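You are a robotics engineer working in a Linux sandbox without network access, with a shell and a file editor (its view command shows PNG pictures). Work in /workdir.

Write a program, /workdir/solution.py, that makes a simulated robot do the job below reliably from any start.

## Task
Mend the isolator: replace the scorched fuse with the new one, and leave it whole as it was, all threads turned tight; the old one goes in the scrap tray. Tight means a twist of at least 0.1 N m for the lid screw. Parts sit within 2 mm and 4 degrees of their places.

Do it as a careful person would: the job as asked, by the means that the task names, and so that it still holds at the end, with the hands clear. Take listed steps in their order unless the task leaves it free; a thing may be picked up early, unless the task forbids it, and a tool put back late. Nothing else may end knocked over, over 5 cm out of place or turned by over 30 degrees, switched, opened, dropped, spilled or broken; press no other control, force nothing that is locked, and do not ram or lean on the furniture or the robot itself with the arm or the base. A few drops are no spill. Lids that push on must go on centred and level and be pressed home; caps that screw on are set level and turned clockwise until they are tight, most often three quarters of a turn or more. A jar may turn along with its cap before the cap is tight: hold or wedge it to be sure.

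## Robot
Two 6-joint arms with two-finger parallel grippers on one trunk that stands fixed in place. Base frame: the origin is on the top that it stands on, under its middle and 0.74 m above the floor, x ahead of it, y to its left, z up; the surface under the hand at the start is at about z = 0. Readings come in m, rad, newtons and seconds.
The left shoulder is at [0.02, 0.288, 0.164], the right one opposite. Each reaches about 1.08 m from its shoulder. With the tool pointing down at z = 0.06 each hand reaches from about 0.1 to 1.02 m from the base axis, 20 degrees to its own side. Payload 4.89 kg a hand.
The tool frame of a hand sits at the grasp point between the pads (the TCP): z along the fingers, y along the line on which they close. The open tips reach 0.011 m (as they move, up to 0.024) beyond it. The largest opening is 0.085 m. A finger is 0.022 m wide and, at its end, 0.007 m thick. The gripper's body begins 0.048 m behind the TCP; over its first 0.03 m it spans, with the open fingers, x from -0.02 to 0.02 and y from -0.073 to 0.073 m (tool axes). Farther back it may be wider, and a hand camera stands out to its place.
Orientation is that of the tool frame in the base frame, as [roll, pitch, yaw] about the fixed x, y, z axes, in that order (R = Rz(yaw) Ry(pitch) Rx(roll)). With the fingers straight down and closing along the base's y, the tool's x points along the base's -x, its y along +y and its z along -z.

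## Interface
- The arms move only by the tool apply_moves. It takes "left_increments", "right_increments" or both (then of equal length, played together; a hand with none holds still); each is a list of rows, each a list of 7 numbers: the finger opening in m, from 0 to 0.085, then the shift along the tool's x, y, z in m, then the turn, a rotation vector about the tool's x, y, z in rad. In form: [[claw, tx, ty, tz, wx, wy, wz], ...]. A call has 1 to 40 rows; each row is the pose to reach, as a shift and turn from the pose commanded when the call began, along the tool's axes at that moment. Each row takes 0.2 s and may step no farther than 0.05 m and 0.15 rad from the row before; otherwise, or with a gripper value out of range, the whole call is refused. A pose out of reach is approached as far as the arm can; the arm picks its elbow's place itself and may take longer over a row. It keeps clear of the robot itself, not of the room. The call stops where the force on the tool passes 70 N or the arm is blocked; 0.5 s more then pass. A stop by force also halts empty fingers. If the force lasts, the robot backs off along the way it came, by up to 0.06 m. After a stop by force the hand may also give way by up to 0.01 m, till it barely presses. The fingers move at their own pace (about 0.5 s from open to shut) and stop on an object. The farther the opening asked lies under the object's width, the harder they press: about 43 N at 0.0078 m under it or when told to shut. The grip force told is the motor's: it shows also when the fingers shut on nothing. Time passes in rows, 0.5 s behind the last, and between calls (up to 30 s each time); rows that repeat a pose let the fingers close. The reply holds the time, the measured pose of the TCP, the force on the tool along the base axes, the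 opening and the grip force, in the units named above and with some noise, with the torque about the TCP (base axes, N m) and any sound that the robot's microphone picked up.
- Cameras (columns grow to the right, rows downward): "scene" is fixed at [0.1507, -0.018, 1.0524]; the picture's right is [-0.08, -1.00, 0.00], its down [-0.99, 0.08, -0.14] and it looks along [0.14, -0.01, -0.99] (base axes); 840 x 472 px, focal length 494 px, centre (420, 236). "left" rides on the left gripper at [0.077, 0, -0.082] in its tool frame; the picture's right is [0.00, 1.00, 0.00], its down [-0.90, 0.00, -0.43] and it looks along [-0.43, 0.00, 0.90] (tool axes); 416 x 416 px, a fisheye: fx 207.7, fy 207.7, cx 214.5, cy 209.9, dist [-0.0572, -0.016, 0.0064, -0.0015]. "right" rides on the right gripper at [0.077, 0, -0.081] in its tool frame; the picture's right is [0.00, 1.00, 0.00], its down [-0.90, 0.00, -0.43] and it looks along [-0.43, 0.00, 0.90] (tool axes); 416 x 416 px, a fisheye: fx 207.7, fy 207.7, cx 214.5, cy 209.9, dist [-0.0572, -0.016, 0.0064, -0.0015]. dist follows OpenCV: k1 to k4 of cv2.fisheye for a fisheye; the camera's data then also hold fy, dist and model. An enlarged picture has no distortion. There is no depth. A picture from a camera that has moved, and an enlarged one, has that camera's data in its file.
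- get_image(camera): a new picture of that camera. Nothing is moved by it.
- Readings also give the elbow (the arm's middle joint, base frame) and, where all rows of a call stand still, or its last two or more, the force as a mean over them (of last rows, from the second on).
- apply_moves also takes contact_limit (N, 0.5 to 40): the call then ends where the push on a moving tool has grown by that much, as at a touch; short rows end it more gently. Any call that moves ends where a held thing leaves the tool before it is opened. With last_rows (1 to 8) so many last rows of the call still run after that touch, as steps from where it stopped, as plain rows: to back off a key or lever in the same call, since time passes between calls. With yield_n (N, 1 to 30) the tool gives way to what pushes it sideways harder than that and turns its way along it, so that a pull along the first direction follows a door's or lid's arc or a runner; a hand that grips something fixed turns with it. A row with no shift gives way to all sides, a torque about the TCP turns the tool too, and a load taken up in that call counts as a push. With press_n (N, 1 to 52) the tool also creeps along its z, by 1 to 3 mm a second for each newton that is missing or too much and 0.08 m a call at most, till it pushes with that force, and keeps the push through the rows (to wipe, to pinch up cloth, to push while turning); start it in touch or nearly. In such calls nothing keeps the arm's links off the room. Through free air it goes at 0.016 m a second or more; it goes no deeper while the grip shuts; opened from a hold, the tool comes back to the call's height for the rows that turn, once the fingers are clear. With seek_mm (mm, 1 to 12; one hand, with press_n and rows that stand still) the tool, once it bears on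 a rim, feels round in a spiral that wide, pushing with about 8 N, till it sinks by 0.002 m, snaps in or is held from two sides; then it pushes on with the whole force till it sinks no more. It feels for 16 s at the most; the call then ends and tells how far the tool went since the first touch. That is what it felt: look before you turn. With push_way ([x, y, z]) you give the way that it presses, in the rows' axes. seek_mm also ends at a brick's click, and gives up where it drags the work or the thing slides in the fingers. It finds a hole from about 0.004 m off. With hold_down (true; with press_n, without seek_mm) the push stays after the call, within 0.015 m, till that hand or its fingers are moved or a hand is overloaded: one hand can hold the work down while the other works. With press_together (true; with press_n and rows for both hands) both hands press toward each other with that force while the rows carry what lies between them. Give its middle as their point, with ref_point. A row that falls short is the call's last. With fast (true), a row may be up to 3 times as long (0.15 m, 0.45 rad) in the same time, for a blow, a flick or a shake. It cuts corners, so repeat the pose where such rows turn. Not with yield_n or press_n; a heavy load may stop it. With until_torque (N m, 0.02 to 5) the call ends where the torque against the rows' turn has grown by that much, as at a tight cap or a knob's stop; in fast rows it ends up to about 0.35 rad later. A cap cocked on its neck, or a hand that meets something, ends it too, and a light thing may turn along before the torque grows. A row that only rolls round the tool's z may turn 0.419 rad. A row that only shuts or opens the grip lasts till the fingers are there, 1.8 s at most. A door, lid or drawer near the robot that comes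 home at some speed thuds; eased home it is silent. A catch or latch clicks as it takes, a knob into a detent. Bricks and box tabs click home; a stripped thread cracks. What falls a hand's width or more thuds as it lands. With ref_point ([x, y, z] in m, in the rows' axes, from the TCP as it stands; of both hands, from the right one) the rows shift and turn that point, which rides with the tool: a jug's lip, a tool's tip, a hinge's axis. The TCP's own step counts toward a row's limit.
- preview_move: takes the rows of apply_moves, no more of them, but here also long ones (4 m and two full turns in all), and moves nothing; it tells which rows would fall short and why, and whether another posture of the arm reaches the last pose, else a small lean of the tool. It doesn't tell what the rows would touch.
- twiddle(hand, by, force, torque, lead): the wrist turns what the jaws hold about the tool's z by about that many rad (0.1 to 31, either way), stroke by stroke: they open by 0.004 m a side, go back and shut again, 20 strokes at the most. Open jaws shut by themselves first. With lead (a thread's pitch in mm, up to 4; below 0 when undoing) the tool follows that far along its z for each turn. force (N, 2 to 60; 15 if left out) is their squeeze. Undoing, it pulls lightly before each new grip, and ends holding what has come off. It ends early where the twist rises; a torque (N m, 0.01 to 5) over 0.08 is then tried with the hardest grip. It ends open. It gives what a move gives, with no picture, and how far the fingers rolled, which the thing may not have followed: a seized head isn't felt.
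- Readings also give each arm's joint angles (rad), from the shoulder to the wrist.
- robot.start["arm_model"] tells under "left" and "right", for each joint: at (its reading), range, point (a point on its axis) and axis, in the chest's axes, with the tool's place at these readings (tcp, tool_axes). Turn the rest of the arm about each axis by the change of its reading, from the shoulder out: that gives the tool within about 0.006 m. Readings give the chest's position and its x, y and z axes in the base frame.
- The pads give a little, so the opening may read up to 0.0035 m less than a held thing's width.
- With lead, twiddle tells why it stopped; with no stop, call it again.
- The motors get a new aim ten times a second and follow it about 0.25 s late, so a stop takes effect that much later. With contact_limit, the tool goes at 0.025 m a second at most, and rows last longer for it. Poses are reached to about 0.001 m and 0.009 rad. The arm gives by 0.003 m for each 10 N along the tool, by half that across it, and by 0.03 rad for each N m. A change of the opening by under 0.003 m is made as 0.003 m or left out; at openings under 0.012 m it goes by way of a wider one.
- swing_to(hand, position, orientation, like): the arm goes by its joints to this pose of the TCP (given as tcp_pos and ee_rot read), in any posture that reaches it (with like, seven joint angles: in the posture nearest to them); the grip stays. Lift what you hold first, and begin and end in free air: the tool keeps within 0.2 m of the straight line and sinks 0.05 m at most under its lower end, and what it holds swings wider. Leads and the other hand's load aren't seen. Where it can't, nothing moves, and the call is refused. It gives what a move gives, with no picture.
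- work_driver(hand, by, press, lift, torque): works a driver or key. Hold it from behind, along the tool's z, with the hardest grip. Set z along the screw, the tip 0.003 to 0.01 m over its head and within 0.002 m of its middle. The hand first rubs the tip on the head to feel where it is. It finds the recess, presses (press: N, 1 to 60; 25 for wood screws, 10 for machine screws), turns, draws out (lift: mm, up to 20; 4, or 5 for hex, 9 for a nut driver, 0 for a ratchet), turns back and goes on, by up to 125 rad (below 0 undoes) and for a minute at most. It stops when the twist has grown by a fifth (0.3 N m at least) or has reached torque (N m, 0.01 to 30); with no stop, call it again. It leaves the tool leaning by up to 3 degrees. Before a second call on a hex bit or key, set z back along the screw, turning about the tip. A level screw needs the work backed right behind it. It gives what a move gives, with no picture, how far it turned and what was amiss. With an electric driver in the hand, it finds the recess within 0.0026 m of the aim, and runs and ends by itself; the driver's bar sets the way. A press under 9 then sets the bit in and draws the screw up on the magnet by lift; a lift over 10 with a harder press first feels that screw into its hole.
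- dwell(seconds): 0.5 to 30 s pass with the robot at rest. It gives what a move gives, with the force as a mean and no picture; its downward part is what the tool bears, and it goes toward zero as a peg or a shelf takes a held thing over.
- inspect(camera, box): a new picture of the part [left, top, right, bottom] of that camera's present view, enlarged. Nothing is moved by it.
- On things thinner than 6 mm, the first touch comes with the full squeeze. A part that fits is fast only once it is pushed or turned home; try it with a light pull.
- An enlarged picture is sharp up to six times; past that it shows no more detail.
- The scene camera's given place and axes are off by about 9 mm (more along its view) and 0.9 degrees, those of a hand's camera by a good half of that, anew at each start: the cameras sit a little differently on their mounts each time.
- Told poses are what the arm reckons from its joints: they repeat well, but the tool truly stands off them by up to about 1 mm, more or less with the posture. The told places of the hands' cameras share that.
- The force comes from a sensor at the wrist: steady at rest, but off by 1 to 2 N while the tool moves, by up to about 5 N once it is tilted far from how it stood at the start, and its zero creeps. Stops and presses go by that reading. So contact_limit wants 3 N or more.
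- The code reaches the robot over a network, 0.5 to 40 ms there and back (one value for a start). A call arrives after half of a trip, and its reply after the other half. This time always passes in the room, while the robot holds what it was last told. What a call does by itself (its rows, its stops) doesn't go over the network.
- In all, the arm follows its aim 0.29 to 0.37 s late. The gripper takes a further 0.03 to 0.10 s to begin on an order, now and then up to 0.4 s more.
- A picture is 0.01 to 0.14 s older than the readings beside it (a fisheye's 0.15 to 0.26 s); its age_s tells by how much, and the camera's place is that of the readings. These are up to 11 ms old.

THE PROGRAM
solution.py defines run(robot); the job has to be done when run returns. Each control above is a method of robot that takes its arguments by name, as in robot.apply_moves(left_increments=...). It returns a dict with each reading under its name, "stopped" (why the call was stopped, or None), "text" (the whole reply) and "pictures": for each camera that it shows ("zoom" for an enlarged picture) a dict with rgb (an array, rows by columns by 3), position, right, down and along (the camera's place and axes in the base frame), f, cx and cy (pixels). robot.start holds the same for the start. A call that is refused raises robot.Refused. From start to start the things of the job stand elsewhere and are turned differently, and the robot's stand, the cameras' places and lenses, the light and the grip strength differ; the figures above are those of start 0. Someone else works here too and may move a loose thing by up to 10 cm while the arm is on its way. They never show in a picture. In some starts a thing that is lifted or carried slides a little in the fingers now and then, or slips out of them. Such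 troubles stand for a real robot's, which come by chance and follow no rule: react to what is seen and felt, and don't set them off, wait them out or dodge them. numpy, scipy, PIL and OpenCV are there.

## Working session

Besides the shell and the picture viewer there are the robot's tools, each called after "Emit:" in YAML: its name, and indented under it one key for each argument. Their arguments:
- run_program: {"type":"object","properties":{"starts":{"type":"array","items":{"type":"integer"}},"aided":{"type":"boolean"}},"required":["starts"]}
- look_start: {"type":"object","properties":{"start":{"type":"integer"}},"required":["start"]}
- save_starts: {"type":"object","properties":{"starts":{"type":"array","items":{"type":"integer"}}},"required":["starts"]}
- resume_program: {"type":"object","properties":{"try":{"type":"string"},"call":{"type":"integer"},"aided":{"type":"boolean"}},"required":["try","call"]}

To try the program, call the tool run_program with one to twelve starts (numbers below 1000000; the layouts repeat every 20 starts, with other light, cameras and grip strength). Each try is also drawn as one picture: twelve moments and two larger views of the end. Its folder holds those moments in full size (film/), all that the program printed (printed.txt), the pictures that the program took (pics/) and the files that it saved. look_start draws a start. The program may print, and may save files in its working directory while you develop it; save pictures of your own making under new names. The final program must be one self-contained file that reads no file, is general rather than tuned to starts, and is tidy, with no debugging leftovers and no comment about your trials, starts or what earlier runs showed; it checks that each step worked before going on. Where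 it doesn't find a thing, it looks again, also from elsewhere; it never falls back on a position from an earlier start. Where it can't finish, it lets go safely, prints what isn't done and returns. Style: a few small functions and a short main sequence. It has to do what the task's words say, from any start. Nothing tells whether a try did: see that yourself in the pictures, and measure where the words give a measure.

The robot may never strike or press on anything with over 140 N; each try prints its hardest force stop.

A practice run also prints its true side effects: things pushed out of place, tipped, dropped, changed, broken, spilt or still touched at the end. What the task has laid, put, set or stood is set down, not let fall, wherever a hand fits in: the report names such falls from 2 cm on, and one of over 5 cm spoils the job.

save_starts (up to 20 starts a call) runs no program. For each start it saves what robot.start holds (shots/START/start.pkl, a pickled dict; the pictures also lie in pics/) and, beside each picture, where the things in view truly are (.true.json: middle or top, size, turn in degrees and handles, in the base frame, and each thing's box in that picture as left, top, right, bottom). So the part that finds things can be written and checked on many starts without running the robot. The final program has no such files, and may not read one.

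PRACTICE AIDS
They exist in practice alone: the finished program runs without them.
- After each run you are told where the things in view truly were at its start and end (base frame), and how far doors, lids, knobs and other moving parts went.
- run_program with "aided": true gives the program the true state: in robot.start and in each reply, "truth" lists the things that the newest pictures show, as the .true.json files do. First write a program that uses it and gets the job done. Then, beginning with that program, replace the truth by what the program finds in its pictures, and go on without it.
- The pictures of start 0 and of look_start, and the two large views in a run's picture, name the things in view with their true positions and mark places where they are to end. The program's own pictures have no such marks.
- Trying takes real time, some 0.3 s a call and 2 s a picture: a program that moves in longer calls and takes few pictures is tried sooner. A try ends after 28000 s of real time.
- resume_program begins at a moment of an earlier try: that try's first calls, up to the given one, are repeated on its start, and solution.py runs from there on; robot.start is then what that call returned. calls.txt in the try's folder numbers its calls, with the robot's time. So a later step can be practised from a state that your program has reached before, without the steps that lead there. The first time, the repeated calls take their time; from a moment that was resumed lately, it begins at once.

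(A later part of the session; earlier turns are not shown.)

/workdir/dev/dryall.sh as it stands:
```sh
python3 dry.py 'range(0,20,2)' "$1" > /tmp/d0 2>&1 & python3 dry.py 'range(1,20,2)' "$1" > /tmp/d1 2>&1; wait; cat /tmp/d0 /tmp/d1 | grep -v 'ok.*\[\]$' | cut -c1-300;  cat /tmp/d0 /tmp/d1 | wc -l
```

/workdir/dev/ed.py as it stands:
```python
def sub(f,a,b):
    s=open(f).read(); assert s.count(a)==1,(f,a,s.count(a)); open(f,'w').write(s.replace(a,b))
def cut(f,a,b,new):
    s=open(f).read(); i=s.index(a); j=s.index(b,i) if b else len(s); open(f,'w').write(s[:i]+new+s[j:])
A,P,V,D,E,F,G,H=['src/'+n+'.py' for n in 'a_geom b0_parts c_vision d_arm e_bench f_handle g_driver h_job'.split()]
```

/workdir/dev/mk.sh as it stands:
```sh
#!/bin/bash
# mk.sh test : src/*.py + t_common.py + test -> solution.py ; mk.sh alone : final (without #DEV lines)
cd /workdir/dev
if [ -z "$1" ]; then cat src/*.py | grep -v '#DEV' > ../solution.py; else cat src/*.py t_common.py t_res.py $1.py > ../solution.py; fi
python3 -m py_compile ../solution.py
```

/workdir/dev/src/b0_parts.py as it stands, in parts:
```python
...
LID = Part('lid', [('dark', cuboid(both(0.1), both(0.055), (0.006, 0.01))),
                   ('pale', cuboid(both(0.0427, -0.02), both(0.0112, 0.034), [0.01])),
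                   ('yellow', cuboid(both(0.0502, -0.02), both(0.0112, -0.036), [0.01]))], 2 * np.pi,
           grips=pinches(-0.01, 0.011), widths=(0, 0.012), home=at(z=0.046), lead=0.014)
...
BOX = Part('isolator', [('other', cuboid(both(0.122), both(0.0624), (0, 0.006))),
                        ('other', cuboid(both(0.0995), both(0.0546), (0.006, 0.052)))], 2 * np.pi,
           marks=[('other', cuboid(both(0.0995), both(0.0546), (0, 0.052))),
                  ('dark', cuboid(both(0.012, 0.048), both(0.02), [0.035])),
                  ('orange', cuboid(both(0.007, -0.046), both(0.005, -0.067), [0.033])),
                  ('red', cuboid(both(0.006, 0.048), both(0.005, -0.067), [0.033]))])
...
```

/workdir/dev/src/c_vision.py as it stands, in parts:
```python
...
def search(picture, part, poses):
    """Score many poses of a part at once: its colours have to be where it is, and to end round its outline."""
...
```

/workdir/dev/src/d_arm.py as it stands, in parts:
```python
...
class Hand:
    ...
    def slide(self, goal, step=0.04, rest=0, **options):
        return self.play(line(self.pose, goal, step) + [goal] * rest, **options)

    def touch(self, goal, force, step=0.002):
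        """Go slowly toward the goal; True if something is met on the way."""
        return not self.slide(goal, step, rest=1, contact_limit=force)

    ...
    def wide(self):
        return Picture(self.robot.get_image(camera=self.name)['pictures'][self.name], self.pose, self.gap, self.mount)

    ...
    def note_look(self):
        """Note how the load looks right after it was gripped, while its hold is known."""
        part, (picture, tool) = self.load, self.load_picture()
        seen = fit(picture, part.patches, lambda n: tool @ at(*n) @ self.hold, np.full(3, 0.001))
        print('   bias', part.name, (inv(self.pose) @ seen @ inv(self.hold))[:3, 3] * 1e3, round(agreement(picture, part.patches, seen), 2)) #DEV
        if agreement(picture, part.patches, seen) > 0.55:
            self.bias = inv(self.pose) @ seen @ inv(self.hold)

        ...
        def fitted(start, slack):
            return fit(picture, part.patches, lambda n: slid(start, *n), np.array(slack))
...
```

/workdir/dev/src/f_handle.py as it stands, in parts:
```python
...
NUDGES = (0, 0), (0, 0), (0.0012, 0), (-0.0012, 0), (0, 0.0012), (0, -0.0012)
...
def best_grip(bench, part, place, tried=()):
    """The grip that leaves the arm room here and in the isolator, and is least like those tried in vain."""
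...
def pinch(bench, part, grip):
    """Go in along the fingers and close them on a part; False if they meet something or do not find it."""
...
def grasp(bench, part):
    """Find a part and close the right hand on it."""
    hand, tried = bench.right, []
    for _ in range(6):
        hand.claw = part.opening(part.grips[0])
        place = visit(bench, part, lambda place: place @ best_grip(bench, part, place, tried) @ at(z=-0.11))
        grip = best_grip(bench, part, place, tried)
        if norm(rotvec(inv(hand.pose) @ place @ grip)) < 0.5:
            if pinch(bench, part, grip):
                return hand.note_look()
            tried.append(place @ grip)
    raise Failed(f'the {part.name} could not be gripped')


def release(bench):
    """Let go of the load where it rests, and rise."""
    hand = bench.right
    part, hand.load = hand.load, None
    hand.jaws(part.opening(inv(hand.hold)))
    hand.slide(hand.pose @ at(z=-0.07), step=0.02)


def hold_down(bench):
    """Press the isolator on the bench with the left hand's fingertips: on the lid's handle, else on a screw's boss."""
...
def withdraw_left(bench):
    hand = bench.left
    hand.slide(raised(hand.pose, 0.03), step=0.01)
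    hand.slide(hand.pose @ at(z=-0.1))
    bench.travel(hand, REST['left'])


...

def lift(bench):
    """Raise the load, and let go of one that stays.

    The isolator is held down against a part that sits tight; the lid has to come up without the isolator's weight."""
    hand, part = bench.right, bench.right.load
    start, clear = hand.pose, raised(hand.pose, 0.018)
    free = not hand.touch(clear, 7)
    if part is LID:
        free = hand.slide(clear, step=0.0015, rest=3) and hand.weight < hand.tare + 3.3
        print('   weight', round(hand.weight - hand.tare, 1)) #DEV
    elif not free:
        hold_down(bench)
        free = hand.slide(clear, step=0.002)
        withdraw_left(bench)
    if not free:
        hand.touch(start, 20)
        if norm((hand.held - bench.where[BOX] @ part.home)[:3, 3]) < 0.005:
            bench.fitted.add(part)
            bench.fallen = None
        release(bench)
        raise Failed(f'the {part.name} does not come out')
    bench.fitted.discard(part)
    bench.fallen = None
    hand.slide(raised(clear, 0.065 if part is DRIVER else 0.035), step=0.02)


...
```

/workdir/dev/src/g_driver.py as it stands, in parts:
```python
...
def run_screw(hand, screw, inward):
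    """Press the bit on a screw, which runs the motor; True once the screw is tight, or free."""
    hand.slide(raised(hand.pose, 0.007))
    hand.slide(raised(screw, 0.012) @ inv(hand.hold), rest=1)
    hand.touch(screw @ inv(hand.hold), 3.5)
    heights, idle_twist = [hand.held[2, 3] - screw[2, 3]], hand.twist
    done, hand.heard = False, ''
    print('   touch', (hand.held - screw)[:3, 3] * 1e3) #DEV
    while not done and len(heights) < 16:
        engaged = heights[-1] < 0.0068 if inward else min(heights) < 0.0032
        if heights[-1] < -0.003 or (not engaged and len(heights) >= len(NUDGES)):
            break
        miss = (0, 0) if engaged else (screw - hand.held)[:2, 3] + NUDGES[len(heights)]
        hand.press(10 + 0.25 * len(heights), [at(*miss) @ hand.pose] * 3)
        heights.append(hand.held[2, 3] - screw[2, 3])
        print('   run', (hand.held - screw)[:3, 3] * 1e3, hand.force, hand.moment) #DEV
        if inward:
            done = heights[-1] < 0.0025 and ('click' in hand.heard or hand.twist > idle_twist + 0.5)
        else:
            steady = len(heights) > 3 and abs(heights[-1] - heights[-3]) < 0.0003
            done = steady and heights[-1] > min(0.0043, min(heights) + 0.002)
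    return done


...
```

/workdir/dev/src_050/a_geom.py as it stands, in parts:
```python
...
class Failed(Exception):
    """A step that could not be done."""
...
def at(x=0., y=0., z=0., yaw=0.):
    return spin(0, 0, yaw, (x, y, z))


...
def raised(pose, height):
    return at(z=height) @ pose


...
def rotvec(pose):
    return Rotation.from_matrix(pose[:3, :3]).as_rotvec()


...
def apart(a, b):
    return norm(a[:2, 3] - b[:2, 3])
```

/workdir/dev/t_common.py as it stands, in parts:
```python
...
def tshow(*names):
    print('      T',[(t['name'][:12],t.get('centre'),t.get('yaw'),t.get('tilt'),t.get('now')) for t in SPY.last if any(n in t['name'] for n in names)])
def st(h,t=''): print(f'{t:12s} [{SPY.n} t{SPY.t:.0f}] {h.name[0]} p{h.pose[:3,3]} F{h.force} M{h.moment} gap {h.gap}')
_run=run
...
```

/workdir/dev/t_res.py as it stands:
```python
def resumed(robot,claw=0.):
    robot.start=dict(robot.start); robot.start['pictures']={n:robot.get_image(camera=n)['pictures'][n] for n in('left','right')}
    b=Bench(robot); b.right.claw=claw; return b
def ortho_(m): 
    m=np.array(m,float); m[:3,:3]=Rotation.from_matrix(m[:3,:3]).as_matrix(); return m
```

```bash
cd /workdir/dev && cat > y4.py <<'E'
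from ed import *
cut(F,"def lift(bench):","    bench.fitted.discard(part)\n    bench.fallen = None",'''def pull_free(bench, clear):
    """Pull firmly at a load that resists: the lid must come without the isolator, which is held down for the rest."""
    hand, part = bench.right, bench.right.load
    held_down = part is not LID and apart(hand.held, bench.where[BOX] @ part.home) < 0.02
    if held_down:
        hold_down(bench)
    free = hand.slide(clear, step=0.002, rest=3)
    print('   weight', round(hand.weight - hand.tare, 1)) #DEV
    if held_down:
        withdraw_left(bench)
    return free and (part is not LID or hand.weight < hand.tare + 4)


def lift(bench):
    """Raise the load; one that stays is let go."""
    hand, part = bench.right, bench.right.load
    start, clear = hand.pose, raised(hand.pose, 0.018)
    if hand.touch(clear, 7) and not pull_free(bench, clear):
        hand.touch(start, 20)
        if norm((hand.held - bench.where[BOX] @ part.home)[:3, 3]) < 0.005:
            bench.fitted.add(part)
            bench.fallen = None
        release(bench)
        raise Failed(f'the {part.name} does not come out')
''')
cut(F,"        grip = best_grip(bench, part, place, tried)\n        if norm(rotvec","    raise Failed(f'the {part.name} could not be gripped')",'''        grip = min(part.grips, key=lambda grip: norm(rotvec(inv(hand.pose) @ place @ grip)))
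        if pinch(bench, part, grip):
            return hand.note_look()
        tried.append(place @ grip)
''')
sub(G,"""        if heights[-1] < -0.003 or (not engaged and len(heights) >= len(NUDGES)):
""","""        astray = heights[-1] < -0.003 or apart(hand.held, screw) > 0.005
        if astray or (not engaged and len(heights) >= len(NUDGES)):
""")
E
PYTHONPATH=. python3 y4.py; grep -h '^   run\|^   touch \[' ../runs/04[359]*/out.txt ../runs/056*/out.txt | python3 -c "
import sys,re,numpy as np
d=[np.hypot(*map(float,re.search(r'\[(.*?)\]',l).group(1).split()[:2])) for l in sys.stdin]; print(len(d),np.histogram(d,[0,1,2,3,4,5,8,50])[0])"
cat > t17_tail.py <<'E'
_es=enter_screws
def enter_screws(hand,place):
    ok=_es(hand,place)
    if ok:
        a=RNG.uniform(0,6.28); d=place[:3,:2]@np.array([np.cos(a),np.sin(a)])*0.0011; hand.hold=inv(hand.pose)@at(*-d)@hand.held; print('!! OFFSET')
    return ok
_rs=run_screw
def run_screw(h,s,i,n=[]):
    n.append(1)
    if len(n) in SKIP: print('!! SKIP'); return True
    return _rs(h,s,i)
_lift=lift
def lift(b):
    p=b.right.load
    try: _lift(b)
    finally:
        if p is LID: st(b.right,'lifted'); b.right.wide(); tshow('lid','isolator')
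def main(robot):
    global SKIP
    SKIP=[(1,),(2,),(1,2)][RNG.integers(3)]
    _run(robot); print("== end",SPY.n,round(SPY.t))
E
cat t_drop.py t17_tail.py > t17.py; ./mk.sh t5;  bash dryall.sh '[None]' | tail -22 | cut -c1-150; ./mk.sh t17
```

```text
1430 [1128  275   10    1    1    3   12]
19  ok (0, 0.26, 0.029) 13 1833 7s [(1, 'take the guard off', 'lower', 'post12:1[0.33 0.25 0.02]'), (3, 'put the guard back', 'jaws', 'post12:3[0.33 0
20
```

```bash
cd /workdir/dev && cat dryall.sh; cat /tmp/dry*.txt 2>/dev/null | cut -c1-60 | head -24
```

```text
python3 dry.py 'range(0,20,2)' "$1" > /tmp/d0 2>&1 & python3 dry.py 'range(1,20,2)' "$1" > /tmp/d1 2>&1; wait; cat /tmp/d0 /tmp/d1 | grep -v 'ok.*\[\]$' | cut -c1-300;  cat /tmp/d0 /tmp/d1 | wc -l
```

Emit:
run_program:
  starts: [501,504,508,512,515]
  aided: true

```text
start 501: the program ran to its end; ended at 770 s after 499 calls; force stops 0; side effects: none; picture: runs/057_start501/film.png
truly, at the start (base frame, m): isolator middle [0.201, -0.115, 0.026], turned -149.0 degrees; isolator lid middle [0.205, -0.12, 0.059], turned -149.0 degrees; new fuse middle [0.45, -0.232, 0.011], turned 31.0 degrees; lid screw middle [0.28, -0.075, 0.049], turned -149.0 degrees; lid screw middle [0.129, -0.166, 0.049], turned -149.0 degrees; orange service plug middle [0.164, -0.145, 0.057], turned -149.0 degrees; scrap top [0.32, 0.135, 0.004], turned -88.0 degrees; leaflet middle [0.645, -0.05, 0.133], turned -90.0 degrees; scrap tray middle [0.32, 0.135, 0.011], turned -88.0 degrees; electric cross screwdriver middle [0.219, -0.465, 0.159], turned -105.0 degrees
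truly, at the end (base frame, m): isolator middle [0.201, -0.115, 0.026], turned -149.0 degrees; isolator lid middle [0.204, -0.121, 0.059], turned -149.0 degrees; new fuse middle [0.23, -0.105, 0.027], turned 31.0 degrees; lid screw middle [0.28, -0.075, 0.049], turned 127.0 degrees; lid screw middle [0.129, -0.166, 0.049], turned 102.0 degrees; orange service plug middle [0.163, -0.145, 0.057], turned -149.0 degrees; scorched fuse middle [0.32, 0.136, 0.015], turned -88.0 degrees; scrap top [0.32, 0.135, 0.004], turned -88.0 degrees; electric cross screwdriver middle [0.222, -0.462, 0.159], turned -105.0 degrees; way bar (green end pushed in: it drives in; red: o middle [0.217, -0.461, 0.109], slid to 0.005 (shut -0.005, open 0.005); fuse rest middle [0.35, -0.305, 0.009], turned -87.0 degrees; screw stand middle [0.265, -0.305, 0.009], turned -92.0 degrees; tool block middle [0.22, -0.463, 0.035], turned -105.0 degrees
truly, parts that move: way bar (green end pushed in: it drives in; red: o slides from -5 (shut) to 5 (open) mm: 5 at the start, -5 to 5 on the way, 5 at the end; electric cross screwdriver shaft turns from 0 (shut) to 360 (open) degrees: -0 at the start, -96.4 to 8295 on the way, 5118.8 at the end
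['== end 499 770'] ['SKIP', 'mishap 145 241 the lid does not come out', 'short [-1.7147  0.5516 -2.4001]', 'OFFSET'] == end 499 770

start 504: the program ran to its end; ended at 1046 s after 621 calls; force stops 0; side effects: none; picture: runs/057_start504/film.png
truly, at the start (base frame, m): isolator middle [0.17, -0.165, 0.026], turned -103.0 degrees; isolator lid middle [0.176, -0.167, 0.059], turned -103.0 degrees; new fuse middle [0.373, -0.278, 0.011], turned -36.0 degrees; lid screw middle [0.195, -0.081, 0.049], turned -103.0 degrees; lid screw middle [0.157, -0.252, 0.049], turned -103.0 degrees; orange service plug middle [0.166, -0.213, 0.057], turned -103.0 degrees; scrap top [0.32, 0.085, 0.004], turned -88.0 degrees; leaflet middle [0.615, -0.08, 0.133], turned -93.0 degrees; electric cross screwdriver middle [0.205, -0.509, 0.159], turned -89.0 degrees; scrap tray middle [0.32, 0.085, 0.011], turned -88.0 degrees; way bar (green end pushed in: it drives in; red: o middle [0.2, -0.509, 0.108], slid to 0.005 (shut -0.005, open 0.005); fuse rest middle [0.35, -0.355, 0.009], turned -87.0 degrees; electric cross screwdriver shaft middle [0.206, -0.509, 0.055], turned to -0.0 degrees (shut 0.0, open 360.0); tool block middle [0.206, -0.509, 0.035], turned -89.0 degrees; screw stand middle [0.265, -0.355, 0.009], turned -92.0 degrees
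truly, at the end (base frame, m): isolator middle [0.17, -0.165, 0.026], turned -103.0 degrees; isolator lid middle [0.176, -0.167, 0.059], turned -103.0 degrees; new fuse middle [0.183, -0.137, 0.027], turned 77.0 degrees; lid screw middle [0.196, -0.081, 0.049], turned -24.0 degrees; lid screw middle [0.157, -0.253, 0.049], turned -112.0 degrees; orange service plug middle [0.166, -0.214, 0.057], turned 78.0 degrees; scorched fuse middle [0.32, 0.086, 0.015], turned -88.0 degrees; scrap top [0.32, 0.085, 0.004], turned -88.0 degrees; electric cross screwdriver middle [0.204, -0.511, 0.159], turned -89.0 degrees; fuse rest middle [0.35, -0.355, 0.009], turned -87.0 degrees; screw stand middle [0.265, -0.355, 0.009], turned -92.0 degrees; tool block middle [0.206, -0.508, 0.035], turned -89.0 degrees; leaflet middle [0.615, -0.08, 0.133], turned -93.0 degrees
truly, parts that move: way bar (green end pushed in: it drives in; red: o slides from -5 (shut) to 5 (open) mm: 5 at the start, -5 to 5 on the way, 5 at the end; electric cross screwdriver shaft turns from 0 (shut) to 360 (open) degrees: -0 at the start, -0 to 18856.4 on the way, 15730.7 at the end
['== end 621 1046'] ['SKIP', 'mishap 150 261 the lid does not come out', 'choose 0.01 [ 0.1784 -0.1591  0.145 ]', 'choose 0.01 [ 0.1785 -0.1583  0.145 ]', 'choose 0.01 [ 0.1782 -0.159   0.145 ]'] == end 621 1046

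start 508: the program ran to its end; ended at 787 s after 484 calls; force stops 0; side effects: none; picture: runs/057_start508/film.png
truly, at the start (base frame, m): isolator middle [0.163, -0.172, 0.026], turned -151.0 degrees; isolator lid middle [0.166, -0.178, 0.059], turned -151.0 degrees; new fuse middle [0.347, -0.125, 0.011], turned 67.0 degrees; lid screw middle [0.243, -0.136, 0.049], turned -151.0 degrees; lid screw middle [0.088, -0.22, 0.049], turned -151.0 degrees; orange service plug middle [0.124, -0.201, 0.057], turned -151.0 degrees; scrap top [0.37, 0.085, 0.004], turned -88.0 degrees; electric cross screwdriver middle [0.364, -0.539, 0.159], turned -110.0 degrees; way bar (green end pushed in: it drives in; red: o middle [0.36, -0.537, 0.108], slid to 0.005 (shut -0.005, open 0.005); electric cross screwdriver shaft middle [0.365, -0.539, 0.055], turned to -0.0 degrees (shut 0.0, open 360.0); tool block middle [0.365, -0.539, 0.035], turned -110.0 degrees; fuse rest middle [0.4, -0.355, 0.009], turned -87.0 degrees; screw stand middle [0.315, -0.355, 0.009], turned -92.0 degrees; scrap tray middle [0.37, 0.085, 0.011], turned -88.0 degrees; leaflet middle [0.7, -0.154, 0.133], turned -92.0 degrees
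truly, at the end (base frame, m): isolator middle [0.164, -0.172, 0.026], turned -151.0 degrees; isolator lid middle [0.167, -0.178, 0.059], turned -151.0 degrees; new fuse middle [0.193, -0.164, 0.027], turned 29.0 degrees; lid screw middle [0.244, -0.136, 0.049], turned 155.0 degrees; lid screw middle [0.09, -0.22, 0.049], turned 139.0 degrees; orange service plug middle [0.125, -0.201, 0.057], turned -151.0 degrees; scorched fuse middle [0.371, 0.086, 0.015], turned -178.0 degrees; scrap top [0.37, 0.085, 0.004], turned -88.0 degrees; electric cross screwdriver middle [0.366, -0.536, 0.159], turned -109.0 degrees; way bar (green end pushed in: it drives in; red: o middle [0.36, -0.536, 0.109], slid to 0.005 (shut -0.005, open 0.005); fuse rest middle [0.4, -0.355, 0.009], turned -87.0 degrees; screw stand middle [0.315, -0.355, 0.009], turned -92.0 degrees; electric cross screwdriver shaft middle [0.364, -0.538, 0.055], turned to 4258.1 degrees (shut 0.0, open 360.0); tool block middle [0.364, -0.539, 0.035], turned -109.0 degrees
truly, parts that move: way bar (green end pushed in: it drives in; red: o slides from -5 (shut) to 5 (open) mm: 5 at the start, -5 to 5 on the way, 5 at the end; electric cross screwdriver shaft turns from 0 (shut) to 360 (open) degrees: -0 at the start, -59.6 to 7352.4 on the way, 4258.1 at the end
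['== end 484 787'] ['SKIP', 'mishap 141 247 the lid does not come out', 'choose 0.01 [ 0.1759 -0.1733  0.145 ]', 'OFFSET', 'choose 0.01 [ 0.1756 -0.1736  0.145 ]'] == end 484 787

start 512: the program ran to its end; ended at 795 s after 507 calls; force stops 0; side effects: none; picture: runs/057_start512/film.png
truly, at the start (base frame, m): isolator middle [0.426, -0.039, 0.026], turned -110.0 degrees; isolator lid middle [0.432, -0.041, 0.059], turned -110.0 degrees; new fuse middle [0.373, -0.189, 0.011], turned 30.0 degrees; lid screw middle [0.463, 0.041, 0.049], turned -110.0 degrees; lid screw middle [0.402, -0.124, 0.049], turned -110.0 degrees; orange service plug middle [0.416, -0.086, 0.057], turned -110.0 degrees; scrap top [0.37, 0.185, 0.004], turned -88.0 degrees; leaflet middle [0.688, -0.122, 0.133], turned -90.0 degrees; return tags bin middle [0.745, 0.46, 0.04], turned -88.0 degrees; fuse rest middle [0.409, -0.295, 0.009], turned -68.0 degrees; electric cross screwdriver middle [0.244, -0.431, 0.159], turned -114.0 degrees; scrap tray middle [0.37, 0.185, 0.011], turned -88.0 degrees; way bar (green end pushed in: it drives in; red: o middle [0.24, -0.429, 0.108], slid to 0.005 (shut -0.005, open 0.005); screw stand middle [0.315, -0.255, 0.009], turned -92.0 degrees
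truly, at the end (base frame, m): isolator middle [0.426, -0.039, 0.026], turned -110.0 degrees; isolator lid middle [0.432, -0.041, 0.059], turned -110.0 degrees; new fuse middle [0.443, -0.013, 0.027], turned 70.0 degrees; lid screw middle [0.463, 0.042, 0.049], turned -12.0 degrees; lid screw middle [0.402, -0.124, 0.049], turned -34.0 degrees; orange service plug middle [0.416, -0.086, 0.057], turned -110.0 degrees; scorched fuse middle [0.37, 0.187, 0.015], turned -88.0 degrees; scrap top [0.37, 0.185, 0.004], turned -88.0 degrees; electric cross screwdriver middle [0.247, -0.433, 0.159], turned -114.0 degrees; way bar (green end pushed in: it drives in; red: o middle [0.242, -0.431, 0.109], slid to 0.005 (shut -0.005, open 0.005); fuse rest middle [0.409, -0.295, 0.009], turned -68.0 degrees; screw stand middle [0.315, -0.255, 0.009], turned -92.0 degrees; tool block middle [0.246, -0.432, 0.035], turned -114.0 degrees
truly, parts that move: way bar (green end pushed in: it drives in; red: o slides from -5 (shut) to 5 (open) mm: 5 at the start, -5 to 5 on the way, 5 at the end; electric cross screwdriver shaft turns from 0 (shut) to 360 (open) degrees: -0 at the start, -0 to 8173 on the way, 4955.8 at the end
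['== end 507 795'] ['SKIP', 'mishap 144 242 the lid does not come out', 'choose 0.01 [ 0.4359 -0.0331  0.145 ]', 'choose 0.004 [ 0.3718 -0.1897  0.1365]', 'choose 0.01 [ 0.4359 -0.0327  0.145 ]'] == end 507 795

start 515: the program ran to its end; ended at 827 s after 528 calls; force stops 1, the hardest at 79 N; side effects: none; picture: runs/057_start515/film.png
truly, at the start (base frame, m): isolator middle [0.354, -0.095, 0.026], turned -108.0 degrees; isolator lid middle [0.36, -0.097, 0.059], turned -108.0 degrees; new fuse middle [0.422, -0.352, 0.011], turned -177.0 degrees; lid screw middle [0.387, -0.013, 0.049], turned -108.0 degrees; lid screw middle [0.333, -0.181, 0.049], turned -108.0 degrees; orange service plug middle [0.345, -0.143, 0.057], turned -108.0 degrees; scrap top [0.32, 0.135, 0.004], turned -88.0 degrees; electric cross screwdriver middle [0.421, -0.46, 0.159], turned -77.0 degrees; way bar (green end pushed in: it drives in; red: o middle [0.416, -0.461, 0.108], slid to 0.005 (shut -0.005, open 0.005); electric cross screwdriver shaft middle [0.422, -0.46, 0.055], turned to -0.0 degrees (shut 0.0, open 360.0); leaflet middle [0.598, -0.131, 0.133], turned -97.0 degrees; tool block middle [0.422, -0.46, 0.035], turned -77.0 degrees; fuse rest middle [0.35, -0.305, 0.009], turned -87.0 degrees; screw stand middle [0.265, -0.305, 0.009], turned -92.0 degrees; scrap tray middle [0.32, 0.135, 0.011], turned -88.0 degrees; return tags bin middle [0.695, 0.41, 0.04], turned -88.0 degrees
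truly, at the end (base frame, m): isolator middle [0.356, -0.093, 0.026], turned -108.0 degrees; isolator lid middle [0.361, -0.095, 0.059], turned -108.0 degrees; new fuse middle [0.372, -0.066, 0.027], turned -108.0 degrees; lid screw middle [0.39, -0.011, 0.049], turned 24.0 degrees; lid screw middle [0.334, -0.178, 0.049], turned -11.0 degrees; orange service plug middle [0.347, -0.14, 0.057], turned -108.0 degrees; scorched fuse middle [0.321, 0.136, 0.015], turned -88.0 degrees; scrap top [0.32, 0.135, 0.004], turned -88.0 degrees; electric cross screwdriver middle [0.419, -0.461, 0.159], turned -77.0 degrees; electric cross screwdriver shaft middle [0.421, -0.46, 0.055], turned to 4194.8 degrees (shut 0.0, open 360.0); fuse rest middle [0.35, -0.305, 0.009], turned -87.0 degrees; tool block middle [0.421, -0.46, 0.035], turned -77.0 degrees; screw stand middle [0.265, -0.305, 0.009], turned -92.0 degrees; leaflet middle [0.598, -0.131, 0.133], turned -97.0 degrees
truly, parts that move: way bar (green end pushed in: it drives in; red: o slides from -5 (shut) to 5 (open) mm: 5 at the start, -5 to 5 on the way, 5 at the end; electric cross screwdriver shaft turns from 0 (shut) to 360 (open) degrees: -0 at the start, -0 to 7361.2 on the way, 4194.8 at the end
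['== end 528 827'] ['SKIP', 'mishap 139 232 the lid does not come out', 'choose 0.01 [ 0.3637 -0.0858  0.145 ]', 'choose 0.01 [ 0.3637 -0.086   0.145 ]', 'OFFSET'] == end 528 827
```

```bash
cd /workdir/dev && ls && cat mk.sh && wc -l src/* && grep -n "HIT" /workdir/runs/057_start515/out.txt | head; grep -n -i "weight" /workdir/runs/057_*/out.txt | head -40
```

```text
c1.py
c2.py
dry.py
dryall.sh
e1.py
e10.py
e11.py
e12.py
e2.py
e3.py
e4.py
e5.py
e50.py
e51.py
e52.py
e53.py
e54.py
e55.py
e56.py
e57.py
e6.py
e7.py
e8.py
e9.py
ed.py
ends.py
f1.py
f2.py
f3.py
f4.py
g1.py
g2.py
g3.py
g4.py
g5.py
g6.py
g7.py
h1.py
h2.py
h3.py
kin.py
lib0.py
m.py
mk.sh
mont.py
p3.py
p4.py
plan.py
plan2.py
pq.sh
pr.sh
src
src_031
src_036
src_039
src_041
src_043
src_045b
src_050
st.py
surveys.pkl
t1.py
t10.py
t11.py
t12.py
t13.py
t14.py
t15.py
t16.py
t17.py
t17_tail.py
t2.py
t3.py
t4.py
t5.py
t6.py
t7.py
t8.py
t9.py
t9b.py
t_common.py
t_drop.py
t_res.py
util.py
v1.py
v2.py
v3.py
v4.py
v5.py
v6.py
w1.py
w2.py
w3.py
w4.py
w5.py
w6.py
w7.py
x1.py
x2.py
x3.py
x4.py
x5.py
y1.py
y2.py
y3.py
y4.py
#!/bin/bash
# mk.sh test : src/*.py + t_common.py + test -> solution.py ; mk.sh alone : final (without #DEV lines)
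cd /workdir/dev
if [ -z "$1" ]; then cat src/*.py | grep -v '#DEV' > ../solution.py; else cat src/*.py t_common.py t_res.py $1.py > ../solution.py; fi
python3 -m py_compile ../solution.py
   58 src/a_geom.py
  135 src/b0_parts.py
  304 src/c_vision.py
  197 src/d_arm.py
  117 src/e_bench.py
  418 src/f_handle.py
  114 src/g_driver.py
  141 src/h_job.py
 1484 total
196:!! HIT 386 put the lid back
/workdir/runs/057_start501/out.txt:17:   weight 1.4
/workdir/runs/057_start501/out.txt:60:   weight 22.9
/workdir/runs/057_start501/out.txt:147:   weight 1.2
/workdir/runs/057_start504/out.txt:17:   weight 0.3
/workdir/runs/057_start504/out.txt:61:   weight 23.2
/workdir/runs/057_start508/out.txt:17:   weight 1.4
/workdir/runs/057_start508/out.txt:60:   weight 22.5
/workdir/runs/057_start508/out.txt:153:   weight 1.1
/workdir/runs/057_start512/out.txt:17:   weight 1.4
/workdir/runs/057_start512/out.txt:62:   weight 23.7
/workdir/runs/057_start512/out.txt:148:   weight 0.7
/workdir/runs/057_start515/out.txt:17:   weight 1.3
/workdir/runs/057_start515/out.txt:59:   weight 23.0
/workdir/runs/057_start515/out.txt:202:   weight 1.2
```

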